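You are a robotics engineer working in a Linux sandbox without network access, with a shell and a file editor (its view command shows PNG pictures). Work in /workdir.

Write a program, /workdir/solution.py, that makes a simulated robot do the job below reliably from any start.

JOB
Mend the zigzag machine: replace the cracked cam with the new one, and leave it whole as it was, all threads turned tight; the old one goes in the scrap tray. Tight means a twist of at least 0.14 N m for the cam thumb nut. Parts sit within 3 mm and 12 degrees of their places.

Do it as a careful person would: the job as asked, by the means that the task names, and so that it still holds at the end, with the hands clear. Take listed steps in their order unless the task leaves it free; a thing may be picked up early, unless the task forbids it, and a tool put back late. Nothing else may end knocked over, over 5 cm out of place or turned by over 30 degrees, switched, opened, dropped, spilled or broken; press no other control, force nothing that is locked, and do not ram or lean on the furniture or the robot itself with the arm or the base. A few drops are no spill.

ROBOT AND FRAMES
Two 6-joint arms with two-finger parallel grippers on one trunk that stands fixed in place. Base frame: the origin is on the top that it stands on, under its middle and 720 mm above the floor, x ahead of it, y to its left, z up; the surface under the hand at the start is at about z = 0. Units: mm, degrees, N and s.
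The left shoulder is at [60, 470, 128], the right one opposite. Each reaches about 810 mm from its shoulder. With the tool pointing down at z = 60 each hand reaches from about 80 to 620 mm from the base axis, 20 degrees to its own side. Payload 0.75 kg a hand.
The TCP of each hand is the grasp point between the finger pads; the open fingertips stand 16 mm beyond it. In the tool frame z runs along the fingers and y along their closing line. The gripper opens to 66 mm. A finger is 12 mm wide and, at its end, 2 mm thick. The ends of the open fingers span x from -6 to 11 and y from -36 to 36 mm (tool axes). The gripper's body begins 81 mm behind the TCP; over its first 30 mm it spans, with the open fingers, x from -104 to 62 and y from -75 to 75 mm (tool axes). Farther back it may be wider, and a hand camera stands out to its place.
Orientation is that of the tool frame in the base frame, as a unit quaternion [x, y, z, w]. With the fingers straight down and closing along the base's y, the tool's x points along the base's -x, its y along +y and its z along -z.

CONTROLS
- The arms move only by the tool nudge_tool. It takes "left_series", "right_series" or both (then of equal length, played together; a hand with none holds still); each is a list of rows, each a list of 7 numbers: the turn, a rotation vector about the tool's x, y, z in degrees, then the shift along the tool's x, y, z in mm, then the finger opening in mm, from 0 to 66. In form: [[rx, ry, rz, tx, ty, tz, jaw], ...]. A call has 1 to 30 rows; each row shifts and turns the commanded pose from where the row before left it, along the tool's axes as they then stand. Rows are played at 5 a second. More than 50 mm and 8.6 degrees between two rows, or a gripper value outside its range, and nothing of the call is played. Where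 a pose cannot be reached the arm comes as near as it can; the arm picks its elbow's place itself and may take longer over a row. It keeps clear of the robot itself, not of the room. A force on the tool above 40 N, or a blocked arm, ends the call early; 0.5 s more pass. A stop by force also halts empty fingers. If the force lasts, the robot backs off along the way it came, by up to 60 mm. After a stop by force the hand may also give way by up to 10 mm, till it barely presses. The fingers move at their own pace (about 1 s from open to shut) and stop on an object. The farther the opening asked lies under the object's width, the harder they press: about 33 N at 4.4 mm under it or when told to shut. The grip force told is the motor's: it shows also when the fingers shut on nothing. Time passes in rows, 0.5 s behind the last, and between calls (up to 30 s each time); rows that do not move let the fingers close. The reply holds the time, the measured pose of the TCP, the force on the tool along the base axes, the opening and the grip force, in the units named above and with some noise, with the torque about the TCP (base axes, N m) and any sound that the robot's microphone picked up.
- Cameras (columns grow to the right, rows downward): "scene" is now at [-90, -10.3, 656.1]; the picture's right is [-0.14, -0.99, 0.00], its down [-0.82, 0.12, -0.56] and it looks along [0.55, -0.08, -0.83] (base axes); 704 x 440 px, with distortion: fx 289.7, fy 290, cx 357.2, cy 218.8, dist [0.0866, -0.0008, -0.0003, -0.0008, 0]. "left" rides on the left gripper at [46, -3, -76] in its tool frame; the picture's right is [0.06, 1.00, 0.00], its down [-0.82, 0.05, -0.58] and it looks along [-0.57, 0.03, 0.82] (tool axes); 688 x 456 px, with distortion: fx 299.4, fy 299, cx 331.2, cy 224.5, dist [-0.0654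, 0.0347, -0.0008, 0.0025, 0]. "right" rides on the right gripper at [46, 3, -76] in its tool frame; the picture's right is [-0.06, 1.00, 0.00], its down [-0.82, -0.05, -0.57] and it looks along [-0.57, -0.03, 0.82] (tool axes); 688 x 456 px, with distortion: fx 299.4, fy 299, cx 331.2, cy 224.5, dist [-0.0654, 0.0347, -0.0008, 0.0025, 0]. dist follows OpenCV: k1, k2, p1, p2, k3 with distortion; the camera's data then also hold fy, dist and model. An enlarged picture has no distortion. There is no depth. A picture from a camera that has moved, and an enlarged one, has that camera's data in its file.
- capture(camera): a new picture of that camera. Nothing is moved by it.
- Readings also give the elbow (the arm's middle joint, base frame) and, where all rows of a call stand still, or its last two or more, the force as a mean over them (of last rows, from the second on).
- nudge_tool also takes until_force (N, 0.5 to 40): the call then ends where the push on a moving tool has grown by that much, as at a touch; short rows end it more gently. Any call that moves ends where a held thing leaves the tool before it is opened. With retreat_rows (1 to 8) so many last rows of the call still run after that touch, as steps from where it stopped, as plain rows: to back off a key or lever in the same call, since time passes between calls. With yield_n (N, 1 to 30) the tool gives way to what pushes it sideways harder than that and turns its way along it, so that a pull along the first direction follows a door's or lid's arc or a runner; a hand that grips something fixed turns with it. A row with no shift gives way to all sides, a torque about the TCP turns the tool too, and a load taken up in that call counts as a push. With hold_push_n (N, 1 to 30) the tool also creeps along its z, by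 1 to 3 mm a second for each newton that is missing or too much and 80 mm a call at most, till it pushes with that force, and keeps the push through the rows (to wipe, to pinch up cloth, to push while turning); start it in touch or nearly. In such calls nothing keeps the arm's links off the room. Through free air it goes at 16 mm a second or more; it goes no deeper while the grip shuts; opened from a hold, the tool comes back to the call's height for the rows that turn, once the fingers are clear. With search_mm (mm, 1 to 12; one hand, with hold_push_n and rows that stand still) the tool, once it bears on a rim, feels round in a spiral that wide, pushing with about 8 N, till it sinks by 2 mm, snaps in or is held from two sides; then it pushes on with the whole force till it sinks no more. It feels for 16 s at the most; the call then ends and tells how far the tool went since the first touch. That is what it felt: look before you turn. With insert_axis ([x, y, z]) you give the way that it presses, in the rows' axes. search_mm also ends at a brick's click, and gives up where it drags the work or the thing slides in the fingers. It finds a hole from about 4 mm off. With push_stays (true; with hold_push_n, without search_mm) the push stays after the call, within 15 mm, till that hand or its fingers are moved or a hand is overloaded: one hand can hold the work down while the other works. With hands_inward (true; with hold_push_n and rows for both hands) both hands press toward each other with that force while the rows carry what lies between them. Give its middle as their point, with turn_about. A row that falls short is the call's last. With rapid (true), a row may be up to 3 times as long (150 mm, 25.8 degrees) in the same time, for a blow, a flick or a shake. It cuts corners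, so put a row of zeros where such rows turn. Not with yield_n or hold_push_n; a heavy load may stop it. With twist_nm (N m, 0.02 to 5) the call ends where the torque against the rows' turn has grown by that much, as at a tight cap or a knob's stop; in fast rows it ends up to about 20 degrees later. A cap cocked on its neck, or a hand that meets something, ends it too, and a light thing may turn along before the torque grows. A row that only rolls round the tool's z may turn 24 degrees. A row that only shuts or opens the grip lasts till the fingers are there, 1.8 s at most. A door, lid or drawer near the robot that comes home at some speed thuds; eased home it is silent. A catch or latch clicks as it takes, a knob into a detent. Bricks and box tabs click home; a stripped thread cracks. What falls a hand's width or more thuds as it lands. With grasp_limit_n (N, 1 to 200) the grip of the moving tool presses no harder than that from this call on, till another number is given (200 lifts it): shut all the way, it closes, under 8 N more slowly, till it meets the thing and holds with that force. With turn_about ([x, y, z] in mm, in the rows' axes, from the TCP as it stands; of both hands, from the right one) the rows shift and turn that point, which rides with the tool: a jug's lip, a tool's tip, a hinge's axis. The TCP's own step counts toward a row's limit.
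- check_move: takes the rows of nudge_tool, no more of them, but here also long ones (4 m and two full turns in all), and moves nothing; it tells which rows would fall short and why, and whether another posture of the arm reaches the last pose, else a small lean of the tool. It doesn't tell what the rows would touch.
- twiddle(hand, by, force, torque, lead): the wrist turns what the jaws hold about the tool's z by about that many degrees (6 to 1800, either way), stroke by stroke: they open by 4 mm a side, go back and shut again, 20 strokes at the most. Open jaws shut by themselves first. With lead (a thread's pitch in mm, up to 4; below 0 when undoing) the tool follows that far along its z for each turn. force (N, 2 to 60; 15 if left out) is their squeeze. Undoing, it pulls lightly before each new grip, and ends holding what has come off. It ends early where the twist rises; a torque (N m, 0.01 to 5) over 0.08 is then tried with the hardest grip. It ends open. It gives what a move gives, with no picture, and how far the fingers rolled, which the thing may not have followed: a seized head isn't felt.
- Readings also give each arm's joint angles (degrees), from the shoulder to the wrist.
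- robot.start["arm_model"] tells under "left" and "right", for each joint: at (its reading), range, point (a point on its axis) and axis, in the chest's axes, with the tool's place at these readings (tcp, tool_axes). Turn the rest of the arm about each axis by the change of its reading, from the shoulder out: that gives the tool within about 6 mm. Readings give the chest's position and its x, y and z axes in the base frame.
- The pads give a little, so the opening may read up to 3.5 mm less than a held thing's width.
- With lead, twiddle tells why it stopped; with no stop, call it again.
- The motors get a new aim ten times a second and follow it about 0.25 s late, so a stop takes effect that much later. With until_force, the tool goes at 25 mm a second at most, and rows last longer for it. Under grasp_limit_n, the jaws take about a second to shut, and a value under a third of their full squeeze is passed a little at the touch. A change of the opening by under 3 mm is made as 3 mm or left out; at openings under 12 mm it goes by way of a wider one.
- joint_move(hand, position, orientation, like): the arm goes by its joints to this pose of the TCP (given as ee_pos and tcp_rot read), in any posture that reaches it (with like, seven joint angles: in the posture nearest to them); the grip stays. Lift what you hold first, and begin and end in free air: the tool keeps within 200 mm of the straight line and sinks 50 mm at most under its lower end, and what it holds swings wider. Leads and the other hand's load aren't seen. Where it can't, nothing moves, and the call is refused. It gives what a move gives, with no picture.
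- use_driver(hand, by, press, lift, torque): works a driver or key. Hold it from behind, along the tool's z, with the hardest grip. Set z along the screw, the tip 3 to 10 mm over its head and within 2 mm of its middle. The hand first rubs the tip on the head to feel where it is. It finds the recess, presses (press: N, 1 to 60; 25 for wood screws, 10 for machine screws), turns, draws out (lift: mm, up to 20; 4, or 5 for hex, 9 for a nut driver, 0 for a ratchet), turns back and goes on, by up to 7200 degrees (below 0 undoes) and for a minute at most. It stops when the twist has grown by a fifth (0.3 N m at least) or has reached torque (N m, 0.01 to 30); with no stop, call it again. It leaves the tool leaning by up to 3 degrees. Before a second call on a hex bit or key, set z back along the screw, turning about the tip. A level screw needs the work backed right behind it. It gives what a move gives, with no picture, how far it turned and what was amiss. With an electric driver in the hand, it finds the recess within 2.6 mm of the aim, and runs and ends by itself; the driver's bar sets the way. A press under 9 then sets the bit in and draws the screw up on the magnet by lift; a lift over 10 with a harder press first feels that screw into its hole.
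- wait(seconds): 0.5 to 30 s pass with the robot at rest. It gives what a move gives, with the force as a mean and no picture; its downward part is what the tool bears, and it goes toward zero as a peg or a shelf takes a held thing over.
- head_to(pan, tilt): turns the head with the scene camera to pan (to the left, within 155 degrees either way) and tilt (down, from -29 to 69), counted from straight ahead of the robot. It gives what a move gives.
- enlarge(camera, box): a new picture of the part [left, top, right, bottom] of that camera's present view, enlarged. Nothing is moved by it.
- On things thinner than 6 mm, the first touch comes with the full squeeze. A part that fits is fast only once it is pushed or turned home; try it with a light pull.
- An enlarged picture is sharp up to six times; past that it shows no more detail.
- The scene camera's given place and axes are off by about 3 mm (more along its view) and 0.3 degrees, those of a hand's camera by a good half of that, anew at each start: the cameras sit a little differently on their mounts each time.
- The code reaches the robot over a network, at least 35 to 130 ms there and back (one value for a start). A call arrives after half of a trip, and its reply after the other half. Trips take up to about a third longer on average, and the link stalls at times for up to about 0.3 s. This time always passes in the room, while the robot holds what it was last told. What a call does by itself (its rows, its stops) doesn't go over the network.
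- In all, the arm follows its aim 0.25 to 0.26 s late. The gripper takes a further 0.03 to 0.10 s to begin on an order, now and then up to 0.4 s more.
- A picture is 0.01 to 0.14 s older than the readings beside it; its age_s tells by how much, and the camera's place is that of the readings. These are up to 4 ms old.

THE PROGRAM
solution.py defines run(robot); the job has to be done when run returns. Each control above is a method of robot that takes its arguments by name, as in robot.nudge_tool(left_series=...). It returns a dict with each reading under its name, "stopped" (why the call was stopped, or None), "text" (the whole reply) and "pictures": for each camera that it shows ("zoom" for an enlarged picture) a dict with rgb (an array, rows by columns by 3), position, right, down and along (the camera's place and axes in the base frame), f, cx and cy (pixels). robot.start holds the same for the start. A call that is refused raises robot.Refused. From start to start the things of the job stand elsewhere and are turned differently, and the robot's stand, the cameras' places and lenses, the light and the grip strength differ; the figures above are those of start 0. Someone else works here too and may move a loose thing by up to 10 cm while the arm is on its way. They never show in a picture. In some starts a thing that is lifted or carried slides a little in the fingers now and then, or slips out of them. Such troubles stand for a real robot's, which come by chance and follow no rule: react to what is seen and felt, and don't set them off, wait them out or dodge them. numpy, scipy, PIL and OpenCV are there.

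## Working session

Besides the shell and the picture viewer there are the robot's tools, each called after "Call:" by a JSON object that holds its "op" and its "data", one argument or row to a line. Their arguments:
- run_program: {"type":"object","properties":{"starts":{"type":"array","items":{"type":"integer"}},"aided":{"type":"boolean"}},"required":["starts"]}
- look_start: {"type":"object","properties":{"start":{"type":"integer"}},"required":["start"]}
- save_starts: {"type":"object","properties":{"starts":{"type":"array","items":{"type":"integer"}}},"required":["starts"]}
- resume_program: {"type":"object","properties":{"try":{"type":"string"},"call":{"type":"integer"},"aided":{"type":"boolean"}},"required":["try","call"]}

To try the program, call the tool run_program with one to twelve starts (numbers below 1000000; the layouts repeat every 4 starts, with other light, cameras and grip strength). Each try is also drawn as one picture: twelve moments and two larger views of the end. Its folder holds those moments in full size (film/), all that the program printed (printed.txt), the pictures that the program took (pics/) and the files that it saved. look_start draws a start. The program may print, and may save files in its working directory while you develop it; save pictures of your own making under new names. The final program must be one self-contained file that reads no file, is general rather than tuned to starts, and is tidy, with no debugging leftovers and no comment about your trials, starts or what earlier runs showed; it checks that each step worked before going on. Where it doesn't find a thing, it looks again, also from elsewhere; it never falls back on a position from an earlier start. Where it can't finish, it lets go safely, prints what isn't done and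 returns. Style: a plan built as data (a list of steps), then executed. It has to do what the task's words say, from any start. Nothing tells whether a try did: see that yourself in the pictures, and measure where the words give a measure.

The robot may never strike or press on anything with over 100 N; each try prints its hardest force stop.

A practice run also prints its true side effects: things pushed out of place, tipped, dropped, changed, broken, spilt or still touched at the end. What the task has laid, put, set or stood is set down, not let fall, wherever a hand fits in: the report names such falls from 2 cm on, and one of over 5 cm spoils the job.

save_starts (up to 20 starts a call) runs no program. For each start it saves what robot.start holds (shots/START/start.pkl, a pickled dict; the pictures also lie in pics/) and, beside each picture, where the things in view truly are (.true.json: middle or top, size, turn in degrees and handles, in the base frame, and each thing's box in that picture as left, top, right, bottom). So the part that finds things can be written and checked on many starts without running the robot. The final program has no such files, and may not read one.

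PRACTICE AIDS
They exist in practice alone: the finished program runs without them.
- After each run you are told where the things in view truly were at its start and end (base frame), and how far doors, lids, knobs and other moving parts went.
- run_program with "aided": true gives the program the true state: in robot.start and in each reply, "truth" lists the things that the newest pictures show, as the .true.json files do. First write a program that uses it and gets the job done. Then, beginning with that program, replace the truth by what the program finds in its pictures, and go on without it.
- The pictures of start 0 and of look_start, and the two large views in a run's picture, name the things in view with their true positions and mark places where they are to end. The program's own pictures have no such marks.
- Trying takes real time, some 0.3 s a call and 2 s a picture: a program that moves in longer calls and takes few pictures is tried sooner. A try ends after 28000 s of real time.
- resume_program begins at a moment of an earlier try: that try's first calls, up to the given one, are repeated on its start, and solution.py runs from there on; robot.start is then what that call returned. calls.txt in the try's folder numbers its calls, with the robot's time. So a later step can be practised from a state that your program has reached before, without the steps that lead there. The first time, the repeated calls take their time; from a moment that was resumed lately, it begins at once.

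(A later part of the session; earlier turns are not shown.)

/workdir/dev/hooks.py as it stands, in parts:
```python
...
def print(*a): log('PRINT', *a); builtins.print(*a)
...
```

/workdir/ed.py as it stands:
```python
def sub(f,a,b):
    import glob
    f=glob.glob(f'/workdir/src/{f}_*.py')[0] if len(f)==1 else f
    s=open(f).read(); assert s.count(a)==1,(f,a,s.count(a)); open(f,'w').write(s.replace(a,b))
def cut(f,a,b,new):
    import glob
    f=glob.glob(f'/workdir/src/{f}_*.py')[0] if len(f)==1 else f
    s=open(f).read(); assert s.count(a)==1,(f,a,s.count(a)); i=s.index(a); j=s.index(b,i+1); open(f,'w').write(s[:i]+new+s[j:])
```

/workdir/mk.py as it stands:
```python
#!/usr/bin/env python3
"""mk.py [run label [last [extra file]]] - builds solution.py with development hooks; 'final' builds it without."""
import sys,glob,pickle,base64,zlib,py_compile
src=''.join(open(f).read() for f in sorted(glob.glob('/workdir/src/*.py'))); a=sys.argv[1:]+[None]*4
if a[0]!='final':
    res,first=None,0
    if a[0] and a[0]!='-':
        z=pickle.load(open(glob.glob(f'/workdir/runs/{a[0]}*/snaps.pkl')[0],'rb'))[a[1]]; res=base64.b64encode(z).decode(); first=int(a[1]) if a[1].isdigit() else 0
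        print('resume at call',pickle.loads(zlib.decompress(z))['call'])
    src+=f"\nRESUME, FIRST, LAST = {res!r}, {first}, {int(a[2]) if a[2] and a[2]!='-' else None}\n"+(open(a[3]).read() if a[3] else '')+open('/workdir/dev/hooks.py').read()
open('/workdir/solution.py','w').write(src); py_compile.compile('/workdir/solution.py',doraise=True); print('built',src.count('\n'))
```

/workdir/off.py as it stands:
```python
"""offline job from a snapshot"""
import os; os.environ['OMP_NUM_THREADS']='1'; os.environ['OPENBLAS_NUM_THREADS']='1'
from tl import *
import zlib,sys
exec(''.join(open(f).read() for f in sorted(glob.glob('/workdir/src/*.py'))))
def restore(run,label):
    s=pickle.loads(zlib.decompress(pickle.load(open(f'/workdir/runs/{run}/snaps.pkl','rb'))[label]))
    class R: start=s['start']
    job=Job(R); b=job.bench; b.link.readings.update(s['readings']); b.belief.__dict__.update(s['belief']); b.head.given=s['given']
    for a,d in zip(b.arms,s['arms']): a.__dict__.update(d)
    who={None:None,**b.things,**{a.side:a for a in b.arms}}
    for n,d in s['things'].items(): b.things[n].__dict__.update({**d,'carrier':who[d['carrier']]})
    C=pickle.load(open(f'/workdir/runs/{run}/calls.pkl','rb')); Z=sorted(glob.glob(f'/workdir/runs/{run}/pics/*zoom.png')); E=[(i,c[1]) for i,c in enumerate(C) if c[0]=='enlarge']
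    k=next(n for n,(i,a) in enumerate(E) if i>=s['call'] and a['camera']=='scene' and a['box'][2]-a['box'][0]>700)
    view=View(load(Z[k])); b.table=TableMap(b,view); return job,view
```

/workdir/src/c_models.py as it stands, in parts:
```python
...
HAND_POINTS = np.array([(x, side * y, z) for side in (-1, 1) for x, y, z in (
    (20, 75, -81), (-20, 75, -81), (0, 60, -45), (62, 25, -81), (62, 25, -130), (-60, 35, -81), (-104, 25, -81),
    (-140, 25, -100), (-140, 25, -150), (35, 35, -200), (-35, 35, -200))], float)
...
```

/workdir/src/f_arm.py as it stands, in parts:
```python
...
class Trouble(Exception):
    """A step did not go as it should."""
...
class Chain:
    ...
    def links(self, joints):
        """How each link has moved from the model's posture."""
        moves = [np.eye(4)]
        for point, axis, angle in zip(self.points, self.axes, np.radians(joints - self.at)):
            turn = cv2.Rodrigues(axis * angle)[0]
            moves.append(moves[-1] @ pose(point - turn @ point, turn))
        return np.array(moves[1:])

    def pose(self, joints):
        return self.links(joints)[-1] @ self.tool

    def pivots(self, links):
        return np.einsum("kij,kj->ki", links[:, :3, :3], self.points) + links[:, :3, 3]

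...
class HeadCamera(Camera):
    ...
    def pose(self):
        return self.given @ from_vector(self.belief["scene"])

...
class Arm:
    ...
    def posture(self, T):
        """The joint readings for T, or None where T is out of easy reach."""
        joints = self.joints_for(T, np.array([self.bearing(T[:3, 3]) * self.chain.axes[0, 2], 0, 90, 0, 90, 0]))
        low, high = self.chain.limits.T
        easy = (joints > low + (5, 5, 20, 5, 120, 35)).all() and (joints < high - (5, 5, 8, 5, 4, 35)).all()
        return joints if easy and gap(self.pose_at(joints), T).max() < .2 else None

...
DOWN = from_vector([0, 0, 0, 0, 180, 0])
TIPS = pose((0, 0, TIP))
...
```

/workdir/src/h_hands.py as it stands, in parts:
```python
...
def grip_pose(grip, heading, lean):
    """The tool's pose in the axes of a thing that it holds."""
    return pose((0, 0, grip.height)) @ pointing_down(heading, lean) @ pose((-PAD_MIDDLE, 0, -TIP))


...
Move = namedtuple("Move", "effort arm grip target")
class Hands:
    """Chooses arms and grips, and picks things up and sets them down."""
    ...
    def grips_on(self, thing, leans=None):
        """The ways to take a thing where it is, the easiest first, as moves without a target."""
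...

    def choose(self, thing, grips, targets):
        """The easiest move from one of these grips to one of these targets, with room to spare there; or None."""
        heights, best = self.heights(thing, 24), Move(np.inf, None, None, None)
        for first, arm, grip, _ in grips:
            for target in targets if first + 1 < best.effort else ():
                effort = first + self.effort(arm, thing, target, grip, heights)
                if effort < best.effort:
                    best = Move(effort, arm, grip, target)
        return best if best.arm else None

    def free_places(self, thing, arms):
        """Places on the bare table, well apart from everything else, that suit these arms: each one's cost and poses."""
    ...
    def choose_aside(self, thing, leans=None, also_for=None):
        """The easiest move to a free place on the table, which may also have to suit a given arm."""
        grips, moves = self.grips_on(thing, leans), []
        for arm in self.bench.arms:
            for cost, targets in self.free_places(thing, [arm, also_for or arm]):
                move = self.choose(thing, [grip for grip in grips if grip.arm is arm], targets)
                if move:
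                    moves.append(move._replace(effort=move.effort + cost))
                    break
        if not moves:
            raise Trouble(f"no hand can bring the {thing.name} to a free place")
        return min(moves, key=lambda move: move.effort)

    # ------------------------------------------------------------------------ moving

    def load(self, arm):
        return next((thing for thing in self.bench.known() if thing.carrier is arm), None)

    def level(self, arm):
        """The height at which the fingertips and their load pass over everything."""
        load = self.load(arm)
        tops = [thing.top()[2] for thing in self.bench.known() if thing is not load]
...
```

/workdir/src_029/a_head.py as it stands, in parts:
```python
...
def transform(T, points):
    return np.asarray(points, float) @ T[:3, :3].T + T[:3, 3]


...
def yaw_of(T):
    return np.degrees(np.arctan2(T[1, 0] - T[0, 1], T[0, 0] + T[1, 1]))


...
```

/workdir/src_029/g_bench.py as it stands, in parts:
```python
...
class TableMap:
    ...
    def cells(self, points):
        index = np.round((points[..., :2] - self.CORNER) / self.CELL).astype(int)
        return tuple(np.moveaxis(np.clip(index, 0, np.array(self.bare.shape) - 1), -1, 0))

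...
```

```bash
cd /workdir && cat src/f_arm.py src/c_models.py
```

```text
# ---------------------------------------------------------------------------- the robot

class Trouble(Exception):
    """A step did not go as it should."""


class Link:
    """Calls the robot and keeps its newest readings."""

    def __init__(self, robot):
        self.robot, self.readings = robot, dict(robot.start)

    def call(self, control, **arguments):
        try:
            reply = getattr(self.robot, control)(**arguments)
        except self.robot.Refused as refusal:
            raise Trouble(f"{control} was refused: {refusal}") from refusal
        self.readings.update(reply)
        return reply


class Chain:
    """An arm's kinematics, over the six joints that turn."""

    def __init__(self, model, chest):
        self.turning = np.linalg.norm(model["axis"], axis=1) > .5
        self.at, self.limits, points, axes = (np.array(model[k], float)[self.turning] for k in ("at", "range", "point", "axis"))
        self.points, self.axes = transform(chest, points), unit(axes) @ chest[:3, :3].T
        self.tool = chest @ pose(model["tcp"], Rotation.from_matrix(np.transpose(model["tool_axes"])).as_matrix())

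    def links(self, joints):
        """How each link has moved from the model's posture."""
        moves = [np.eye(4)]
        for point, axis, angle in zip(self.points, self.axes, np.radians(joints - self.at)):
            turn = cv2.Rodrigues(axis * angle)[0]
            moves.append(moves[-1] @ pose(point - turn @ point, turn))
        return np.array(moves[1:])

    def pose(self, joints):
        return self.links(joints)[-1] @ self.tool

    def pivots(self, links):
        return np.einsum("kij,kj->ki", links[:, :3, :3], self.points) + links[:, :3, 3]

    def solve(self, T, joints, margins=0):
        """The joint angles for the pose T, or as near as it gets, in the posture of the given ones."""
        low, high = self.limits.T
        for _ in range(40):
            links = self.links(joints)
            now, axes = links[-1] @ self.tool, np.einsum("kij,kj->ki", links[:, :3, :3], self.axes)
            J = np.c_[np.radians(np.cross(axes, now[:3, 3] - self.pivots(links))), 4 * axes].T
            miss = np.r_[T[:3, 3] - now[:3, 3], 4 * to_vector(T @ inverse(now))[3:]]
            change = np.linalg.solve(J.T @ J + (1e-3 + min(miss @ miss, 400) / 400) * np.eye(6), J.T @ miss)
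            joints = np.clip(joints + change * min(1, 20 / (abs(change).max() + 1e-9)), low + margins, high)
            if abs(change).max() < 1e-3:
                break
        return joints


class Camera:
    def __init__(self, link, name):
        self.link, self.name = link, name
        start = link.robot.start["pictures"][name]
        self.lens, self.size = View(start), np.array(start["rgb"].shape[1::-1])

    def picture(self, points=None, most=5.0):
        """An undistorted view of everything, or enlarged round the given points of the room."""
        middle, zoom = self.size / 2, 1.0
        if points is not None:
            pixels = np.clip(self.lens.pixels(transform(inverse(self.pose()), points)), 0, self.size)
            low, high = pixels.min(0), pixels.max(0)
            middle, zoom = (low + high) / 2, np.clip((self.size / (high - low + 16)).min(), 1, most)
        half = self.size / zoom / 2
        middle = np.clip(middle, half, self.size - half)
        box = np.round(np.r_[middle - half, middle + half]).astype(int).tolist()
        view = View(self.link.call("enlarge", camera=self.name, box=box)["pictures"]["zoom"])
        self.taken_from(view.given)
        return view


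class HeadCamera(Camera):
    def __init__(self, link, belief):
        super().__init__(link, "scene")
        self.belief, self.given = belief, self.lens.given
        belief.forget("scene", (2.5, 2.5, 4, .3, .3, .3))

    def taken_from(self, given):
        self.given = given

    def pose(self):
        return self.given @ from_vector(self.belief["scene"])

    def turn_to(self, point):
        x, y, z = point - self.given[:3, 3]
        self.link.call("head_to", pan=np.degrees(np.arctan2(y, x)), tilt=min(68.0, np.degrees(np.arctan2(-z, np.hypot(x, y)))))
        return self.picture()


class HandCamera(Camera):
    def __init__(self, link, belief, arm):
        super().__init__(link, arm.side)
        self.belief, self.arm = belief, arm
        self.mount = inverse(arm.reading()) @ self.lens.given
        belief.forget(arm.side + " camera", (1.2, 1.2, 2, .2, .2, .2))

    def taken_from(self, given):
        self.arm.note(given @ inverse(self.mount))

    def pose(self):
        return self.arm.pose() @ self.mount @ from_vector(self.belief[self.name + " camera"])


class Arm:
    """One arm. Its poses are the tool's believed true ones; the readings' errors are taken out here."""

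    SLACK = np.array([.22, .55, .45, .15, .2, .25])  # how far friction holds each joint behind its aim
    DRIFT = np.array([.3, .4, .4, .4, .4, .3])       # the part of a reading's error that changes with posture
    BENT = np.array([0, 0, 14, 0, 0, 0])             # keeps the elbow from passing through the straight

    def __init__(self, link, belief, side):
        self.link, self.belief, self.side = link, belief, side
        readings = link.readings
        chest = pose(readings["chest position"], Rotation.from_matrix(np.transpose(readings["chest axes"])).as_matrix())
        self.chain = Chain(readings["arm_model"][side], chest)
        self.shoulder = self.chain.points[1]
        self.joints = self.chain.solve(self.reading(), self.chain.at)
        self.home = self.chain.pose(self.joints)
        self.command, self.droop = None, np.array([0, -1., -.5, 0, 0, 0])
        self.jaw = min(66.0, self.opening())
        belief.forget(side + " offsets", (1.5, 1.2, 1.5, 3.5, 2.5, 2.5))
        belief.forget(side + " drift", self.DRIFT)
        belief.forget(side + " stand", (1.5, 1.5, 1.5))
        self.camera = HandCamera(link, belief, self)

    def reading(self):
        readings = self.link.readings
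        return pose(readings[self.side + "_ee_pos"], Rotation.from_quat(readings[self.side + "_tcp_rot"]).as_matrix())

    def opening(self):
        return self.link.readings[self.side + "_opening"]

    def twist(self):
        """The torque that works against a roll of the wrist, its own friction included."""
        return -float(np.dot(self.link.readings[self.side + "_torque"], self.reading()[:3, 2]))

    def wrist(self):
        """How far the wrist is rolled about the tool's z."""
        return self.joints[5] * np.sign(self.chain.axes[5] @ self.chain.tool[:3, 2])

    def note(self, reading):
        joints = self.chain.solve(reading, np.array(self.link.readings[self.side + "_joint angles"])[self.chain.turning])
        self.belief.forget(self.side + " drift", self.DRIFT, np.exp(-np.linalg.norm(joints - self.joints) / 200))
        self.joints = joints

    def errors(self):
        return self.belief[self.side + " offsets"] + self.belief[self.side + " drift"]

    def pose_at(self, joints):
        return shifted(self.chain.pose(joints + self.errors()), *self.belief[self.side + " stand"])

    def pose(self):
        return self.pose_at(self.joints)

    def joints_for(self, T, near):
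        """The joint readings with which the tool truly is at T."""
        errors = self.errors()
        return self.chain.solve(shifted(T, *-self.belief[self.side + " stand"]), near + errors, self.BENT) - errors

    def bearing(self, point):
        return np.degrees(np.arctan2(*(point - self.shoulder)[1::-1]))

    def posture(self, T):
        """The joint readings for T, or None where T is out of easy reach."""
        joints = self.joints_for(T, np.array([self.bearing(T[:3, 3]) * self.chain.axes[0, 2], 0, 90, 0, 90, 0]))
        low, high = self.chain.limits.T
        easy = (joints > low + (5, 5, 20, 5, 120, 35)).all() and (joints < high - (5, 5, 8, 5, 4, 35)).all()
        return joints if easy and gap(self.pose_at(joints), T).max() < .2 else None

    def do(self, control, **arguments):
        """A call after which the commanded pose is no longer known."""
        reply = self.link.call(control, **arguments)
        self.command = None
        self.note(self.reading())
        return reply

    def find_command(self):
        """In free air, sets the commanded pose to a known one that leaves the tool where it is."""
        aim = self.chain.pose(self.joints + self.droop)
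        self.do("joint_move", hand=self.side, position=aim[:3, 3].tolist(), like=self.link.readings[self.side + "_joint angles"],
                orientation=Rotation.from_matrix(aim[:3, :3]).as_quat().tolist())
        self.command = aim

    def nudge(self, rows, **limits):
        """Plays rows of a turn and a shift; tells why they were stopped, if they were."""
        command = self.command
        series = [[*map(float, row), self.jaw] for row in rows]
        reply = self.do("nudge_tool", **{self.side + "_series": series}, **limits)
        stopped = reply["stopped"] or ("a pose is out of reach" if "out of reach" in reply["text"] else None)
        if command is not None and not stopped:
            for row in series:
                command = command @ from_vector(row[3:6] + row[:3])
            self.command = command
        return stopped

    def play(self, aims):
        """Commands these joint angles one after the other."""
        if self.command is None:
            self.command = self.chain.pose(self.joints + self.droop)
        command, rows = self.command, []
        for aim in map(self.chain.pose, aims):
            count = int(max(gap(command, aim) / (48, 8.4))) + 1
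            for goal in [between(command, aim, (k + 1) / count) for k in range(count)]:
                rows.append(np.roll(to_vector(inverse(command) @ goal), 3))
                command = goal
        for first in range(0, len(rows), 30):
            stopped = self.nudge(rows[first:first + 30])
            if stopped:
                raise Trouble(f"the {self.side} arm was stopped: {stopped}")

    def aim(self, goal, start):
        """The command that brings the joints from start to goal against gravity and friction."""
        return goal + self.droop + .9 * self.SLACK * np.clip((goal - start) / .1, -1, 1)

    def glide(self, *path, step=25.0):
        """Moves along straight lines through these poses."""
        start, joints, aims = self.pose(), self.joints, []
        for end in path:
            count = int(max(gap(start, end) / (step, 6))) + 1
            for k in range(count):
                T = between(start, end, (k + 1) / count)
                goal = self.joints_for(T, joints)
                if gap(self.pose_at(goal), T).max() > 15:
                    raise Trouble(f"the {self.side} arm does not reach {T[:3, 3].round()}")
                aims.append(self.aim(goal, joints))
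                joints = goal
            start = end
        self.play(aims + aims[-1:] * 2)

    def raised(self, T, level):
        """T with its fingertips at least at this level, leaning outward as far as the reach asks."""
        tips = (T @ TIPS)[:3, 3]
        T, tips = shifted(T, z=max(level - tips[2], 0)), np.r_[tips[:2], max(level, tips[2])]
        heading = upright(*tips, self.bearing(tips))
        for lean in range(0, 46, 3):
            leaning = heading @ from_vector([0, 0, 0, 0, -lean, 0]) @ inverse(heading) @ T
            if self.posture(leaning) is not None:
                return leaning
        raise Trouble(f"the {self.side} arm does not reach over {tips.round()}")

    def travel(self, goal, level):
        """Goes up to a level, across and down to the goal."""
        if abs(self.wrist()) > 130:
            unroll = from_vector([0, 0, 0, 0, 0, -self.wrist()])
            self.glide(self.raised(self.pose() @ unroll, min(level, (self.pose() @ TIPS)[2, 3] + 20)) @ inverse(unroll), step=8)
            self.roll(-self.wrist())
        up, over = self.raised(self.pose(), level), self.raised(goal, level)
        across = []
        for share in np.linspace(0, 1, 7):
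            T = self.pose_at(self.posture(up) + share * (self.posture(over) - self.posture(up))) @ TIPS
            T[:3, 3] = (up @ TIPS + share * (over - up) @ TIPS)[:3, 3]
            across.append(self.raised(T @ inverse(TIPS), 0))
        self.glide(*across, goal)

    def trim(self, T, learning=.2):
        """A small correction toward T, made mostly by the wrist, whose joints stick least."""
        miss = self.joints_for(T, self.joints) - self.joints
        J = derivative(lambda joints: self.chain.pose(joints) @ TIPS, self.joints) / np.c_[[.2, .2, .6, .3, .3, .3]]
        goal = self.joints + np.linalg.solve(J.T @ J + np.diag([100, 150, 40, 1, 1, 1]), J.T @ J @ miss)
        self.play([self.aim(goal, self.joints)] * 3)
        self.droop = np.clip(self.droop + learning * np.clip(goal - self.joints, -1, 1), -2.5, 2.5)

    def miss(self, T):
        """How far the fingertips are from where T has them: sideways, in height, and in degrees."""
        x, y, z = (self.pose() @ TIPS - T @ TIPS)[:3, 3]
        return np.array([np.hypot(x, y), abs(z), gap(self.pose(), T)[1]])

    def settle(self, T, within=(1.0, 1.5, 1.2), tries=8):
        """In free air, corrects till the tool is this near to T."""
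        for _ in range(tries):
            if (self.miss(T) < within).all():
                return True
            self.trim(T)
        return (self.miss(T) < within).all()

    def roll(self, angle, pace=22.0, **limits):
        """Rolls the wrist alone by this angle about the tool's z; tells why it stopped short, if it did."""
        count = int(abs(angle) / pace) + 1
        return self.nudge([[0, 0, angle / count, 0, 0, 0]] * count + [[0] * 6], **limits)

    def set_jaw(self, opening):
        self.jaw = opening
        self.nudge([[0] * 6] * 2)
        return self.opening()


DOWN = from_vector([0, 0, 0, 0, 180, 0])
TIPS = pose((0, 0, TIP))


def pointing_down(azimuth, lean=0.0):
    """The tool's axes with its camera looking toward the azimuth and its fingers leaning that way."""
    return from_vector([0, 0, 0, 0, 0, azimuth]) @ from_vector([0, 0, 0, 0, -lean, 0]) @ DOWN


# ---------------------------------------------------------------------------- the things of the job

# The machine's origin lies on the table under the cam spindle; its x points away from its knobs.
DECK_TOP, SPINDLE_TOP, THREAD_START, STUD_TOP = 197.0, 231.5, 239.0, 243.0
CAM_HEIGHT, NUT_HEIGHT, TRAY_FLOOR, PITCH = 16.0, 12.0, 4.0, 1.0
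SEATS = {"cover": upright(0, 52.5, 190), "nut": upright(0, 0, 233), "scallop cam": upright(0, 0, 217),
         "cracked cam": upright(0, 0, 201), "new cam": upright(0, 0, 201)}
MACHINE_BOXES = [((-65, -125, 0), (50, 200, 213)), ((-85, -125, 0), (85, 225, 45))]
SHAFT_BLOCKS = solid(box(8, 32, 62, 182), DECK_TOP, 213)

DECK = [Edges(box(-40.4, 40.4, -85.4, 190.6), 190, DECK_TOP, NOT_BLUE, 8, (14, 44), rounding=(1.5, 0), margin=3, weight=.6,
              far_only=True),
        Edges(box(-17.8, -12.6, 40.6, 154.7), DECK_TOP, 201, YELLOW, 2, (3, 16), rounding=(.8, 0), margin=.7),
        Edges(pointer(-36.2, -26.1, 4.9), DECK_TOP, DECK_TOP, RED, 2, (5,), margin=1.5)]
COVER = [Edges(box(-45, 45, -142, 142), 0, 62.8, CREAM, 12, (8, 36), rounding=(12.4, 0), margin=16),
         Edges(box(-6.4, 6.4, -39.1, 39.1), 77.6, 80, DARK, 4, (3, 10), rounding=(1, 0), margin=2.5, weight=.5)]
NUT = [Edges(ring(10.1, 28), NUT_HEIGHT, NUT_HEIGHT, NOT_BLUE, 2, lenience=.6),
       Edges(ring(3.45, 16), NUT_HEIGHT, NUT_HEIGHT, DARK, 1.2, lenience=.6)]
TRAY = [Edges(box(-49.8, 49.8, -59.8, 59.8), 2, 25, ORANGE, 8, (18, 22), rounding=(1, 3), margin=12)]


def cam_shape(radii, cue, mark_cue):
    """A cam's mark and the flat of its bore lie toward -x."""
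    bore = np.maximum(ring(5.41, 16), [-3.62, -9])
    return [Edges(ring(radii, 36), 0, 7.1, cue, 3, lenience=.4),
            Edges(bore, CAM_HEIGHT, CAM_HEIGHT, DARK, 1.5, lenience=.3, weight=.7),
            Edges(pointer(-6.1, -11.9, 3.1), CAM_HEIGHT, CAM_HEIGHT, mark_cue, 1, (3,), margin=1)]


ZIGZAG = [20.85, 20.85, 23, 23]
NEW_CAM = cam_shape(ZIGZAG, BRIGHT, RED)
CRACKED_CAM = cam_shape((5 * ZIGZAG)[:19] + [18.6, 17.3, 16.3, 19.6, 23] + 3 * ZIGZAG, YELLOW, (.3, -1, .2))
SCALLOP_CAM = cam_shape([23, 23, 21.2, 21, 20.5, 21, 21.2, 23, 23], BLUE, BRIGHT)
CAM_BODY = [solid(ring(23.3, 18), 0, 7), solid(ring(13.3, 12), 7, CAM_HEIGHT)]


# The gripper, in the tool's axes.
TIP, PAD_MIDDLE = 16.9, 3.2
HAND_POINTS = np.array([(x, side * y, z) for side in (-1, 1) for x, y, z in (
    (20, 75, -81), (-20, 75, -81), (0, 60, -45), (62, 25, -81), (62, 25, -130), (-60, 35, -81), (-104, 25, -81),
    (-140, 25, -100), (-140, 25, -150), (35, 35, -200), (-35, 35, -200))], float)


# How a thing is held: the fingertips' height over its foot, its width there, the opening on the way to it,
# how high its foot has to go over the machine before it may tip, and the tool's headings (from its own) and leans.
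Grip = namedtuple("Grip", "height width opening clear headings leans")
ALL_ROUND = range(-180, 180, 15)
COVER_GRIP = Grip(65, 13.6, 44, STUD_TOP + 30, (-90, 90), (10, 0, 20, 30, 40))
CAM_GRIP = Grip(8.8, 24.5, 37, STUD_TOP + 9, ALL_ROUND, (12, 0, 24, -12, -24, 36))
NUT_GRIP = Grip(2.5, 20.4, 34, STUD_TOP, ALL_ROUND, (0, 12, 24, -12, -24))


def finger_edges(opening):
    lines = []
    for side in (-1, 1):
        y = side * opening / 2
        lines += [((-.5, y, 16.95), (7, y, 16.85), (0, 0, 1)), ((-2.23, y, 13), (-8.64, y, -25), (-1, 0, 0)),
                  ((8.65, y + 5.5 * side, 13), (14.38, y + 23 * side, -20), (1, 0, 0))]
    return [Lines(lines, DARK, 3, 12)]


def finger_bodies(opening):
    corners = np.array([(-2, 0, 17), (8, 0, 17), (8.5, 3.5, 17), (16, 30, -30), (25, 70, -35), (-14, 0, -60), (-14, 70, -60)])
    return [(corners + [0, opening / 2, 0]) * [1, side, 1] for side in (-1, 1)]
```

```bash
cd /workdir && cat > /tmp/t.py <<'EOF'
from off import *
for run in ('035_start79','035_start84','035_start88'):
    job,view=restore(run,'6'); b=job.bench; t=b.things['scallop cam']
    g=job.hands.grips_on(t); print(run, t.pose()[:3,3].round(), len(g), [(round(m.effort,1),m.arm.side) for m in g[:3]])
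    job,view=restore(run,'3'); b=job.bench; t=b.things['scallop cam']
    old=Hands.grips_on
    Hands.grips_on=lambda s,t,l=None:[m for m in old(s,t,l) if m.arm.side=='right']
    try: m=job.hands.choose_aside(t); print('  would park at',m.target[:3,3].round(), round(m.effort,1))
    except Trouble as e: print('  ',e)
    Hands.grips_on=old
EOF
PYTHONPATH=/workdir python3 /tmp/t.py; time python3 mock.py 0:40 | tail -30
```

```text
 11 ok   m(193,-46,9) cam(114,277,-154) tray(209,-326,10) leaf[ 467. -315.] [] 
 12 ok   m(227,-4,-6) cam(245,291,139) tray(163,-244,8) leaf[ 447. -349.] [] 
 13 ok   m(261,27,-1) cam(250,342,44) tray(210,-224,6) leaf[ 471. -355.] [] 
 14 ok   m(239,-9,0) cam(215,329,108) tray(188,-255,2) leaf[ 462. -326.] [] 
 15 ok   m(259,-62,12) cam(153,239,-8) tray(251,-314,11) leaf[ 505. -343.] [] 
 16 ok   m(242,69,-12) cam(291,373,-137) tray(112,-192,-1) leaf[ 462. -306.] [] 
 17 ok   m(265,52,-14) cam(311,339,51) tray(136,-192,-12) leaf[ 464. -352.] [] 
 18 FAIL m(254,68,-14) cam(312,384,-145) tray(124,-166,-6) leaf[ 429. -342.] [] 
        take the cover off: no hand can bring the cover to a free place @take_off/move_aside/choose_aside
 19 ok   m(236,-39,11) cam(138,239,78) tray(249,-288,25) leaf[ 493. -312.] [] 
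 20 ok   m(226,-26,-10) cam(237,292,15) tray(106,-272,-14) leaf[ 508. -315.] [] 
 21 ok   m(249,62,7) cam(180,361,-20) tray(207,-192,0) leaf[ 440. -347.] [] 
 22 ok   m(176,-23,-11) cam(102,-209,43) tray(209,351,-16) leaf[497. 291.] [] 
 23 ok   m(210,-23,-3) cam(208,299,-96) tray(122,-275,-2) leaf[ 496. -342.] [] 
 24 ok   m(250,18,11) cam(154,308,-68) tray(233,-244,13) leaf[ 432. -305.] [] 
 25 ok   m(191,-23,8) cam(108,262,-16) tray(169,-291,6) leaf[ 501. -296.] [] 
 26 ok   m(217,-37,-7) cam(243,269,-42) tray(124,-271,-0) leaf[ 503. -344.] [] 
 27 ok   m(256,-23,-4) cam(239,309,158) tray(195,-264,-18) leaf[ 456. -340.] [] 
 28 ok   m(222,42,-3) cam(231,361,55) tray(155,-209,5) leaf[ 438. -340.] [] 
 29 ok   m(251,23,-9) cam(265,316,-27) tray(179,-242,-10) leaf[ 449. -345.] [] 
 30 ok   m(180,-6,-8) cam(195,297,144) tray(112,-269,5) leaf[ 454. -347.] [] 
 31 ok   m(186,-6,-12) cam(207,287,-69) tray(102,-258,-8) leaf[ 475. -339.] [] 
 32 ok   m(240,48,7) cam(195,341,-18) tray(208,-216,-1) leaf[ 470. -347.] [] 
 33 ok   m(237,-5,-3) cam(231,320,55) tray(168,-291,-2) leaf[ 430. -326.] [] 
 34 ok   m(259,-63,3) cam(235,246,121) tray(227,-346,-11) leaf[ 491. -331.] [] 
 35 ok   m(219,47,-9) cam(226,364,95) tray(122,-190,-19) leaf[ 487. -291.] [] 
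 36 ok   m(258,-35,-7) cam(263,270,-93) tray(200,-288,-21) leaf[ 466. -323.] [] 
 37 ok   m(178,34,-9) cam(205,327,102) tray(87,-213,-12) leaf[ 508. -331.] [] 
 38 ok   m(232,-9,1) cam(193,291,-59) tray(186,-269,5) leaf[ 444. -302.] [] 
 39 ok   m(169,-35,6) cam(101,282,-75) tray(164,-278,13) leaf[ 487. -300.] [] Traceback (most recent call last):
  File "/tmp/t.py", line 1, in <module>
    from off import *
  File "/workdir/off.py", line 3, in <module>
    from tl import *
  File "/workdir/tl.py", line 1, in <module>
    import numpy as np, json, cv2, glob, pickle
ModuleNotFoundError: No module named 'cv2'

real	2m39.860s
user	5m11.052s
sys	0m0.474s
```

```bash
cd /workdir && cat > /tmp/e.py <<'EOF'
import sys; sys.path.insert(0,'/workdir')
from ed import *
sub('h', '''    def choose(self, thing, grips, targets):
        """The easiest move from one of these grips to one of these targets, with room to spare there; or None."""
        heights, best = self.heights(thing, 24), Move(np.inf, None, None, None)''', '''    def choose(self, thing, grips, targets, margin=10):
        """The easiest move from one of these grips to one of these targets, or None."""
        heights, best = self.heights(thing, margin), Move(np.inf, None, None, None)''')
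cut('h', "        grips, moves = self.grips_on(thing, leans), []\n", "    # ------------------------------------------------------------------------ moving", '''        grips, moves = self.grips_on(thing, leans), []
        for margin in (24, 10):  # with room to spare, the hand can come back for it
            for arm in self.bench.arms:
                for cost, targets in self.free_places(thing, [arm, also_for or arm]):
                    move = self.choose(thing, [grip for grip in grips if grip.arm is arm], targets, margin)
                    if move:
                        moves.append(move._replace(effort=move.effort + cost))
                        break
            if moves:
                return min(moves, key=lambda move: move.effort)
        raise Trouble(f"no hand can bring the {thing.name} to a free place")

''')
EOF
python3 /tmp/e.py; cat ed.py; sed -n '/def choose_aside/,/def load/p' src/h_hands.py; sed -i '1i import sys; sys.path.insert(0,"/workdir")' /tmp/t.py; python3 /tmp/t.py; python3 mock.py 0,18
```

```text
def sub(f,a,b):
    import glob
    f=glob.glob(f'/workdir/src/{f}_*.py')[0] if len(f)==1 else f
    s=open(f).read(); assert s.count(a)==1,(f,a,s.count(a)); open(f,'w').write(s.replace(a,b))
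def cut(f,a,b,new):
    import glob
    f=glob.glob(f'/workdir/src/{f}_*.py')[0] if len(f)==1 else f
    s=open(f).read(); assert s.count(a)==1,(f,a,s.count(a)); i=s.index(a); j=s.index(b,i+1); open(f,'w').write(s[:i]+new+s[j:])
    def choose_aside(self, thing, leans=None, also_for=None):
        """The easiest move to a free place on the table, which may also have to suit a given arm."""
        grips, moves = self.grips_on(thing, leans), []
        for margin in (24, 10):  # with room to spare, the hand can come back for it
            for arm in self.bench.arms:
                for cost, targets in self.free_places(thing, [arm, also_for or arm]):
                    move = self.choose(thing, [grip for grip in grips if grip.arm is arm], targets, margin)
                    if move:
                        moves.append(move._replace(effort=move.effort + cost))
                        break
            if moves:
                return min(moves, key=lambda move: move.effort)
        raise Trouble(f"no hand can bring the {thing.name} to a free place")

    # ------------------------------------------------------------------------ moving

    def load(self, arm):
035_start79 [ 287. -252.    0.] 0 []
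  would park at [ 268. -480.    0.] 19.0
035_start84 [ 269. -304.    0.] 0 []
  would park at [  28. -160.    0.] 21.1
035_start88 [ 272. -288.    0.] 0 []
  would park at [  28. -176.    0.] 20.0
  0 ok   m(195,5,0) cam(165,320,-131) tray(145,-260,0) leaf[ 432. -310.] [] 
 18 ok   m(254,68,-14) cam(312,384,-145) tray(124,-166,-6) leaf[ 429. -342.] [] 
```

```bash
cd /workdir && cat > /tmp/t.py <<'EOF'
import sys; sys.path.insert(0,"/workdir")
from off import *
import collections
job,view=restore('035_start79','6'); b=job.bench; thing=b.things['scallop cam']; H=job.hands; heights=H.heights(thing,8); table=b.table
arm=b.arms[1]
for lean in thing.grip.leans:
    row=[]
    for heading in thing.grip.headings:
        grip=grip_pose(thing.grip,heading,lean); place=thing.pose(); T=place@grip
        tips = (T @ TIPS)[:3, 3]
        hand = np.vstack([tips + share * (transform(T, HAND_POINTS) - tips) for share in (.5, .75, 1)])
        az=round(yaw_of(T@DOWN))
        bad=hand[:, 2] < heights[0][table.cells(hand)] + 10
        if bad.any(): row.append(f"{az}:H{int(heights[0][table.cells(hand)][bad].max())}"); continue
        joints=arm.posture(T)
        if joints is None: row.append(f"{az}:P"); continue
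        if abs(joints[5])>120: row.append(f"{az}:W"); continue
        elbow, wrist = arm.chain.pivots(arm.chain.links(joints))[[2, 4]]
        forearm = np.linspace(elbow, wrist, 8)[2:]
        if (forearm[:, 2] < heights[1][table.cells(forearm)] + 45).any(): row.append(f"{az}:F{int(heights[1][table.cells(forearm)].max())}"); continue
        row.append(f"{az}:ok")
    print(lean,' '.join(row))
EOF
python3 /tmp/t.py; grep -n "choose scallop\|choose nut" runs/035_start79/log.txt | grep -v None | head
```

```text
12 20:H280 35:H280 50:H280 65:H280 80:H280 95:H280 110:H280 125:H280 140:H280 155:H280 170:H280 -175:H280 -160:H280 -145:H280 -130:H280 -115:H280 -100:H280 -85:H280 -70:H280 -55:H280 -40:H280 -25:H280 -10:H280 5:H280
0 20:H280 35:H280 50:H280 65:H280 80:H280 95:H280 110:H280 125:H280 140:H280 155:H280 170:H280 -175:H280 -160:H280 -145:H280 -130:H280 -115:H280 -100:H280 -85:H280 -70:H280 -55:H280 -40:H280 -25:H280 -10:H280 5:H280
24 20:H280 35:H280 50:H280 65:H280 80:H280 95:H280 110:H280 125:H280 140:H280 155:H280 170:H280 -175:H280 -160:H280 -145:H280 -130:H280 -115:H280 -100:H280 -85:H280 -70:H280 -55:H280 -40:H280 -25:H280 -10:H280 5:H280
-12 20:H280 35:H280 50:H280 65:H280 80:H280 95:H280 110:H280 125:H280 140:H280 155:H280 170:H280 -175:H280 -160:H280 -145:H280 -130:H280 -115:H280 -100:H280 -85:H280 -70:H280 -55:H280 -40:H280 -25:H280 -10:H280 5:H280
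-24 20:H280 35:H280 50:H280 65:H280 80:H280 95:H280 110:H280 125:H212 140:H212 155:H25 170:H25 -175:H25 -160:H25 -145:P -130:H280 -115:H280 -100:H280 -85:H280 -70:H280 -55:H280 -40:H280 -25:H280 -10:H280 5:H280
36 20:H280 35:H280 50:H280 65:H280 80:H280 95:H280 110:H280 125:H280 140:H280 155:H280 170:H280 -175:H280 -160:H280 -145:H280 -130:H280 -115:H280 -100:H280 -85:H280 -70:H280 -55:H280 -40:H280 -25:H280 -10:H280 5:H280
64:[ 47] choose nut (np.float64(4.5), 'right', 'az', 75, 'lean', 0, array([ 220., -384.,    0.,    0.,    0.])) cpu 0.0
191:[158] choose scallop cam (np.float64(15.3), 'right', 'az', -45, 'lean', 12, array([ 284., -256.,    0., -160.,    0.])) cpu 0.1
```

```bash
cd /workdir && cat >> /tmp/t.py <<'EOF'
grip=grip_pose(thing.grip,-180+165*0+345-180,36)
for heading in thing.grip.headings:
    grip=grip_pose(thing.grip,heading,36); T=thing.pose()@grip
    if abs(round(yaw_of(T@DOWN)))<11:
        tips = (T @ TIPS)[:3, 3]
        hand = np.vstack([tips + share * (transform(T, HAND_POINTS) - tips) for share in (.5, .75, 1)])
        bad=hand[:, 2] < heights[0][table.cells(hand)] + 10
        print(round(yaw_of(T@DOWN)), hand[bad].round().tolist(), heights[0][table.cells(hand)][bad])
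cv2.imwrite('/tmp/m.png',np.dstack([table.bare * 200, heights[0] * .9, table.unknown * 255]).astype('u1')[::-1, ::-1].repeat(4, 0).repeat(4, 1))
m=cv2.imread('/tmp/m.png'); v=np.clip(view.rgb,0,255).astype('u1')[...,::-1]
cv2.imwrite('/tmp/m.png',np.hstack([m[:440],v[:440]]))
EOF
python3 /tmp/t.py | tail -2
```

```text
-10 [[325.0, -240.0, 144.0], [328.0, -285.0, 188.0], [337.0, -236.0, 188.0]] [280. 280. 280.]
5 [[336.0, -273.0, 188.0]] [280.]
```

View /tmp/m.png

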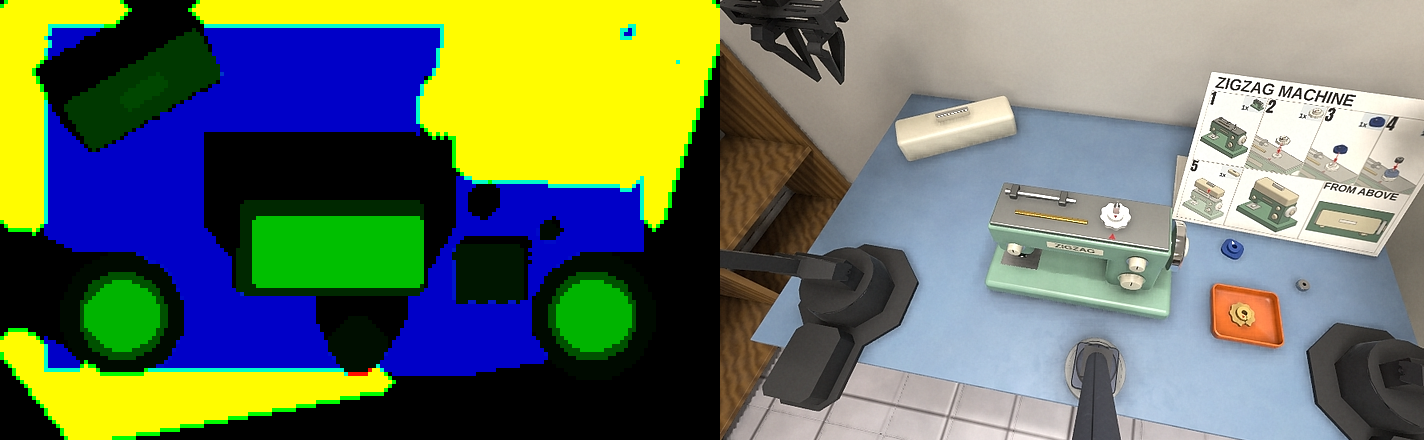

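```bash
cd /workdir && ./mk.py && cat summ.py slips.py
```

```text
built 1683
import sys,glob,re
for d in sorted(glob.glob(f'/workdir/runs/{sys.argv[1]}_start*'),key=lambda s:int(s.split('start')[1])):
    L=open(d+'/log.txt').read().split('\n'); n=[l for l in L if l.startswith('[')][-1][:5]
    bad=[l for l in L if 'BAD' in l]; wig=sum('WIGGLE' in l for l in L); tw=[re.search(r'twist of (\S+)',l)[1] for l in L if 'holds a twist' in l]
    print(d.split('/')[-1],n,'BAD',len(bad),'wiggles',wig,'twist',tw,'DONE' if any('PRINT Done' in l for l in L) else '*** NOT DONE')
    odd=[l for l in L if ('PRINT' in l and 'Done' not in l and 'holds a twist' not in l) or ('STOPPED' in l and 'torque grew' not in l and 'held thing left' not in l) or 'REFUSED' in l or 'Traceback' in l or ('NOTE' in l and re.search('thud|crack|left the|slip',l))]
    for l in odd[:6]: print('     ',l[:170])
import pickle,glob,sys,re
for d in sorted(glob.glob(f'runs/{sys.argv[1]}_start*')):
    C=pickle.load(open(d+'/calls.pkl','rb')); L=open(d+'/log.txt').read()
    for i,(c,k,r) in enumerate(C):
        if r.get('stopped') and 'held thing' in r['stopped']:
            s='left' if 'left_series' in k else 'right'; nxt=re.findall(r'by scene: ok.*(TRUE.*)',L[L.index('[%3d]'%(i+1)):])
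            print(d[5:],i+1,'from',next(C[i-j][2][s+'_ee_pos'] for j in range(1,9) if s+'_ee_pos' in C[i-j][2]),'at',r[s+'_ee_pos'],len(k[s+'_series']),r['stopped'][:17],re.search(r'PRINT (.*?):',L[L.index('[%3d]'%(i+1)):])[1])
```

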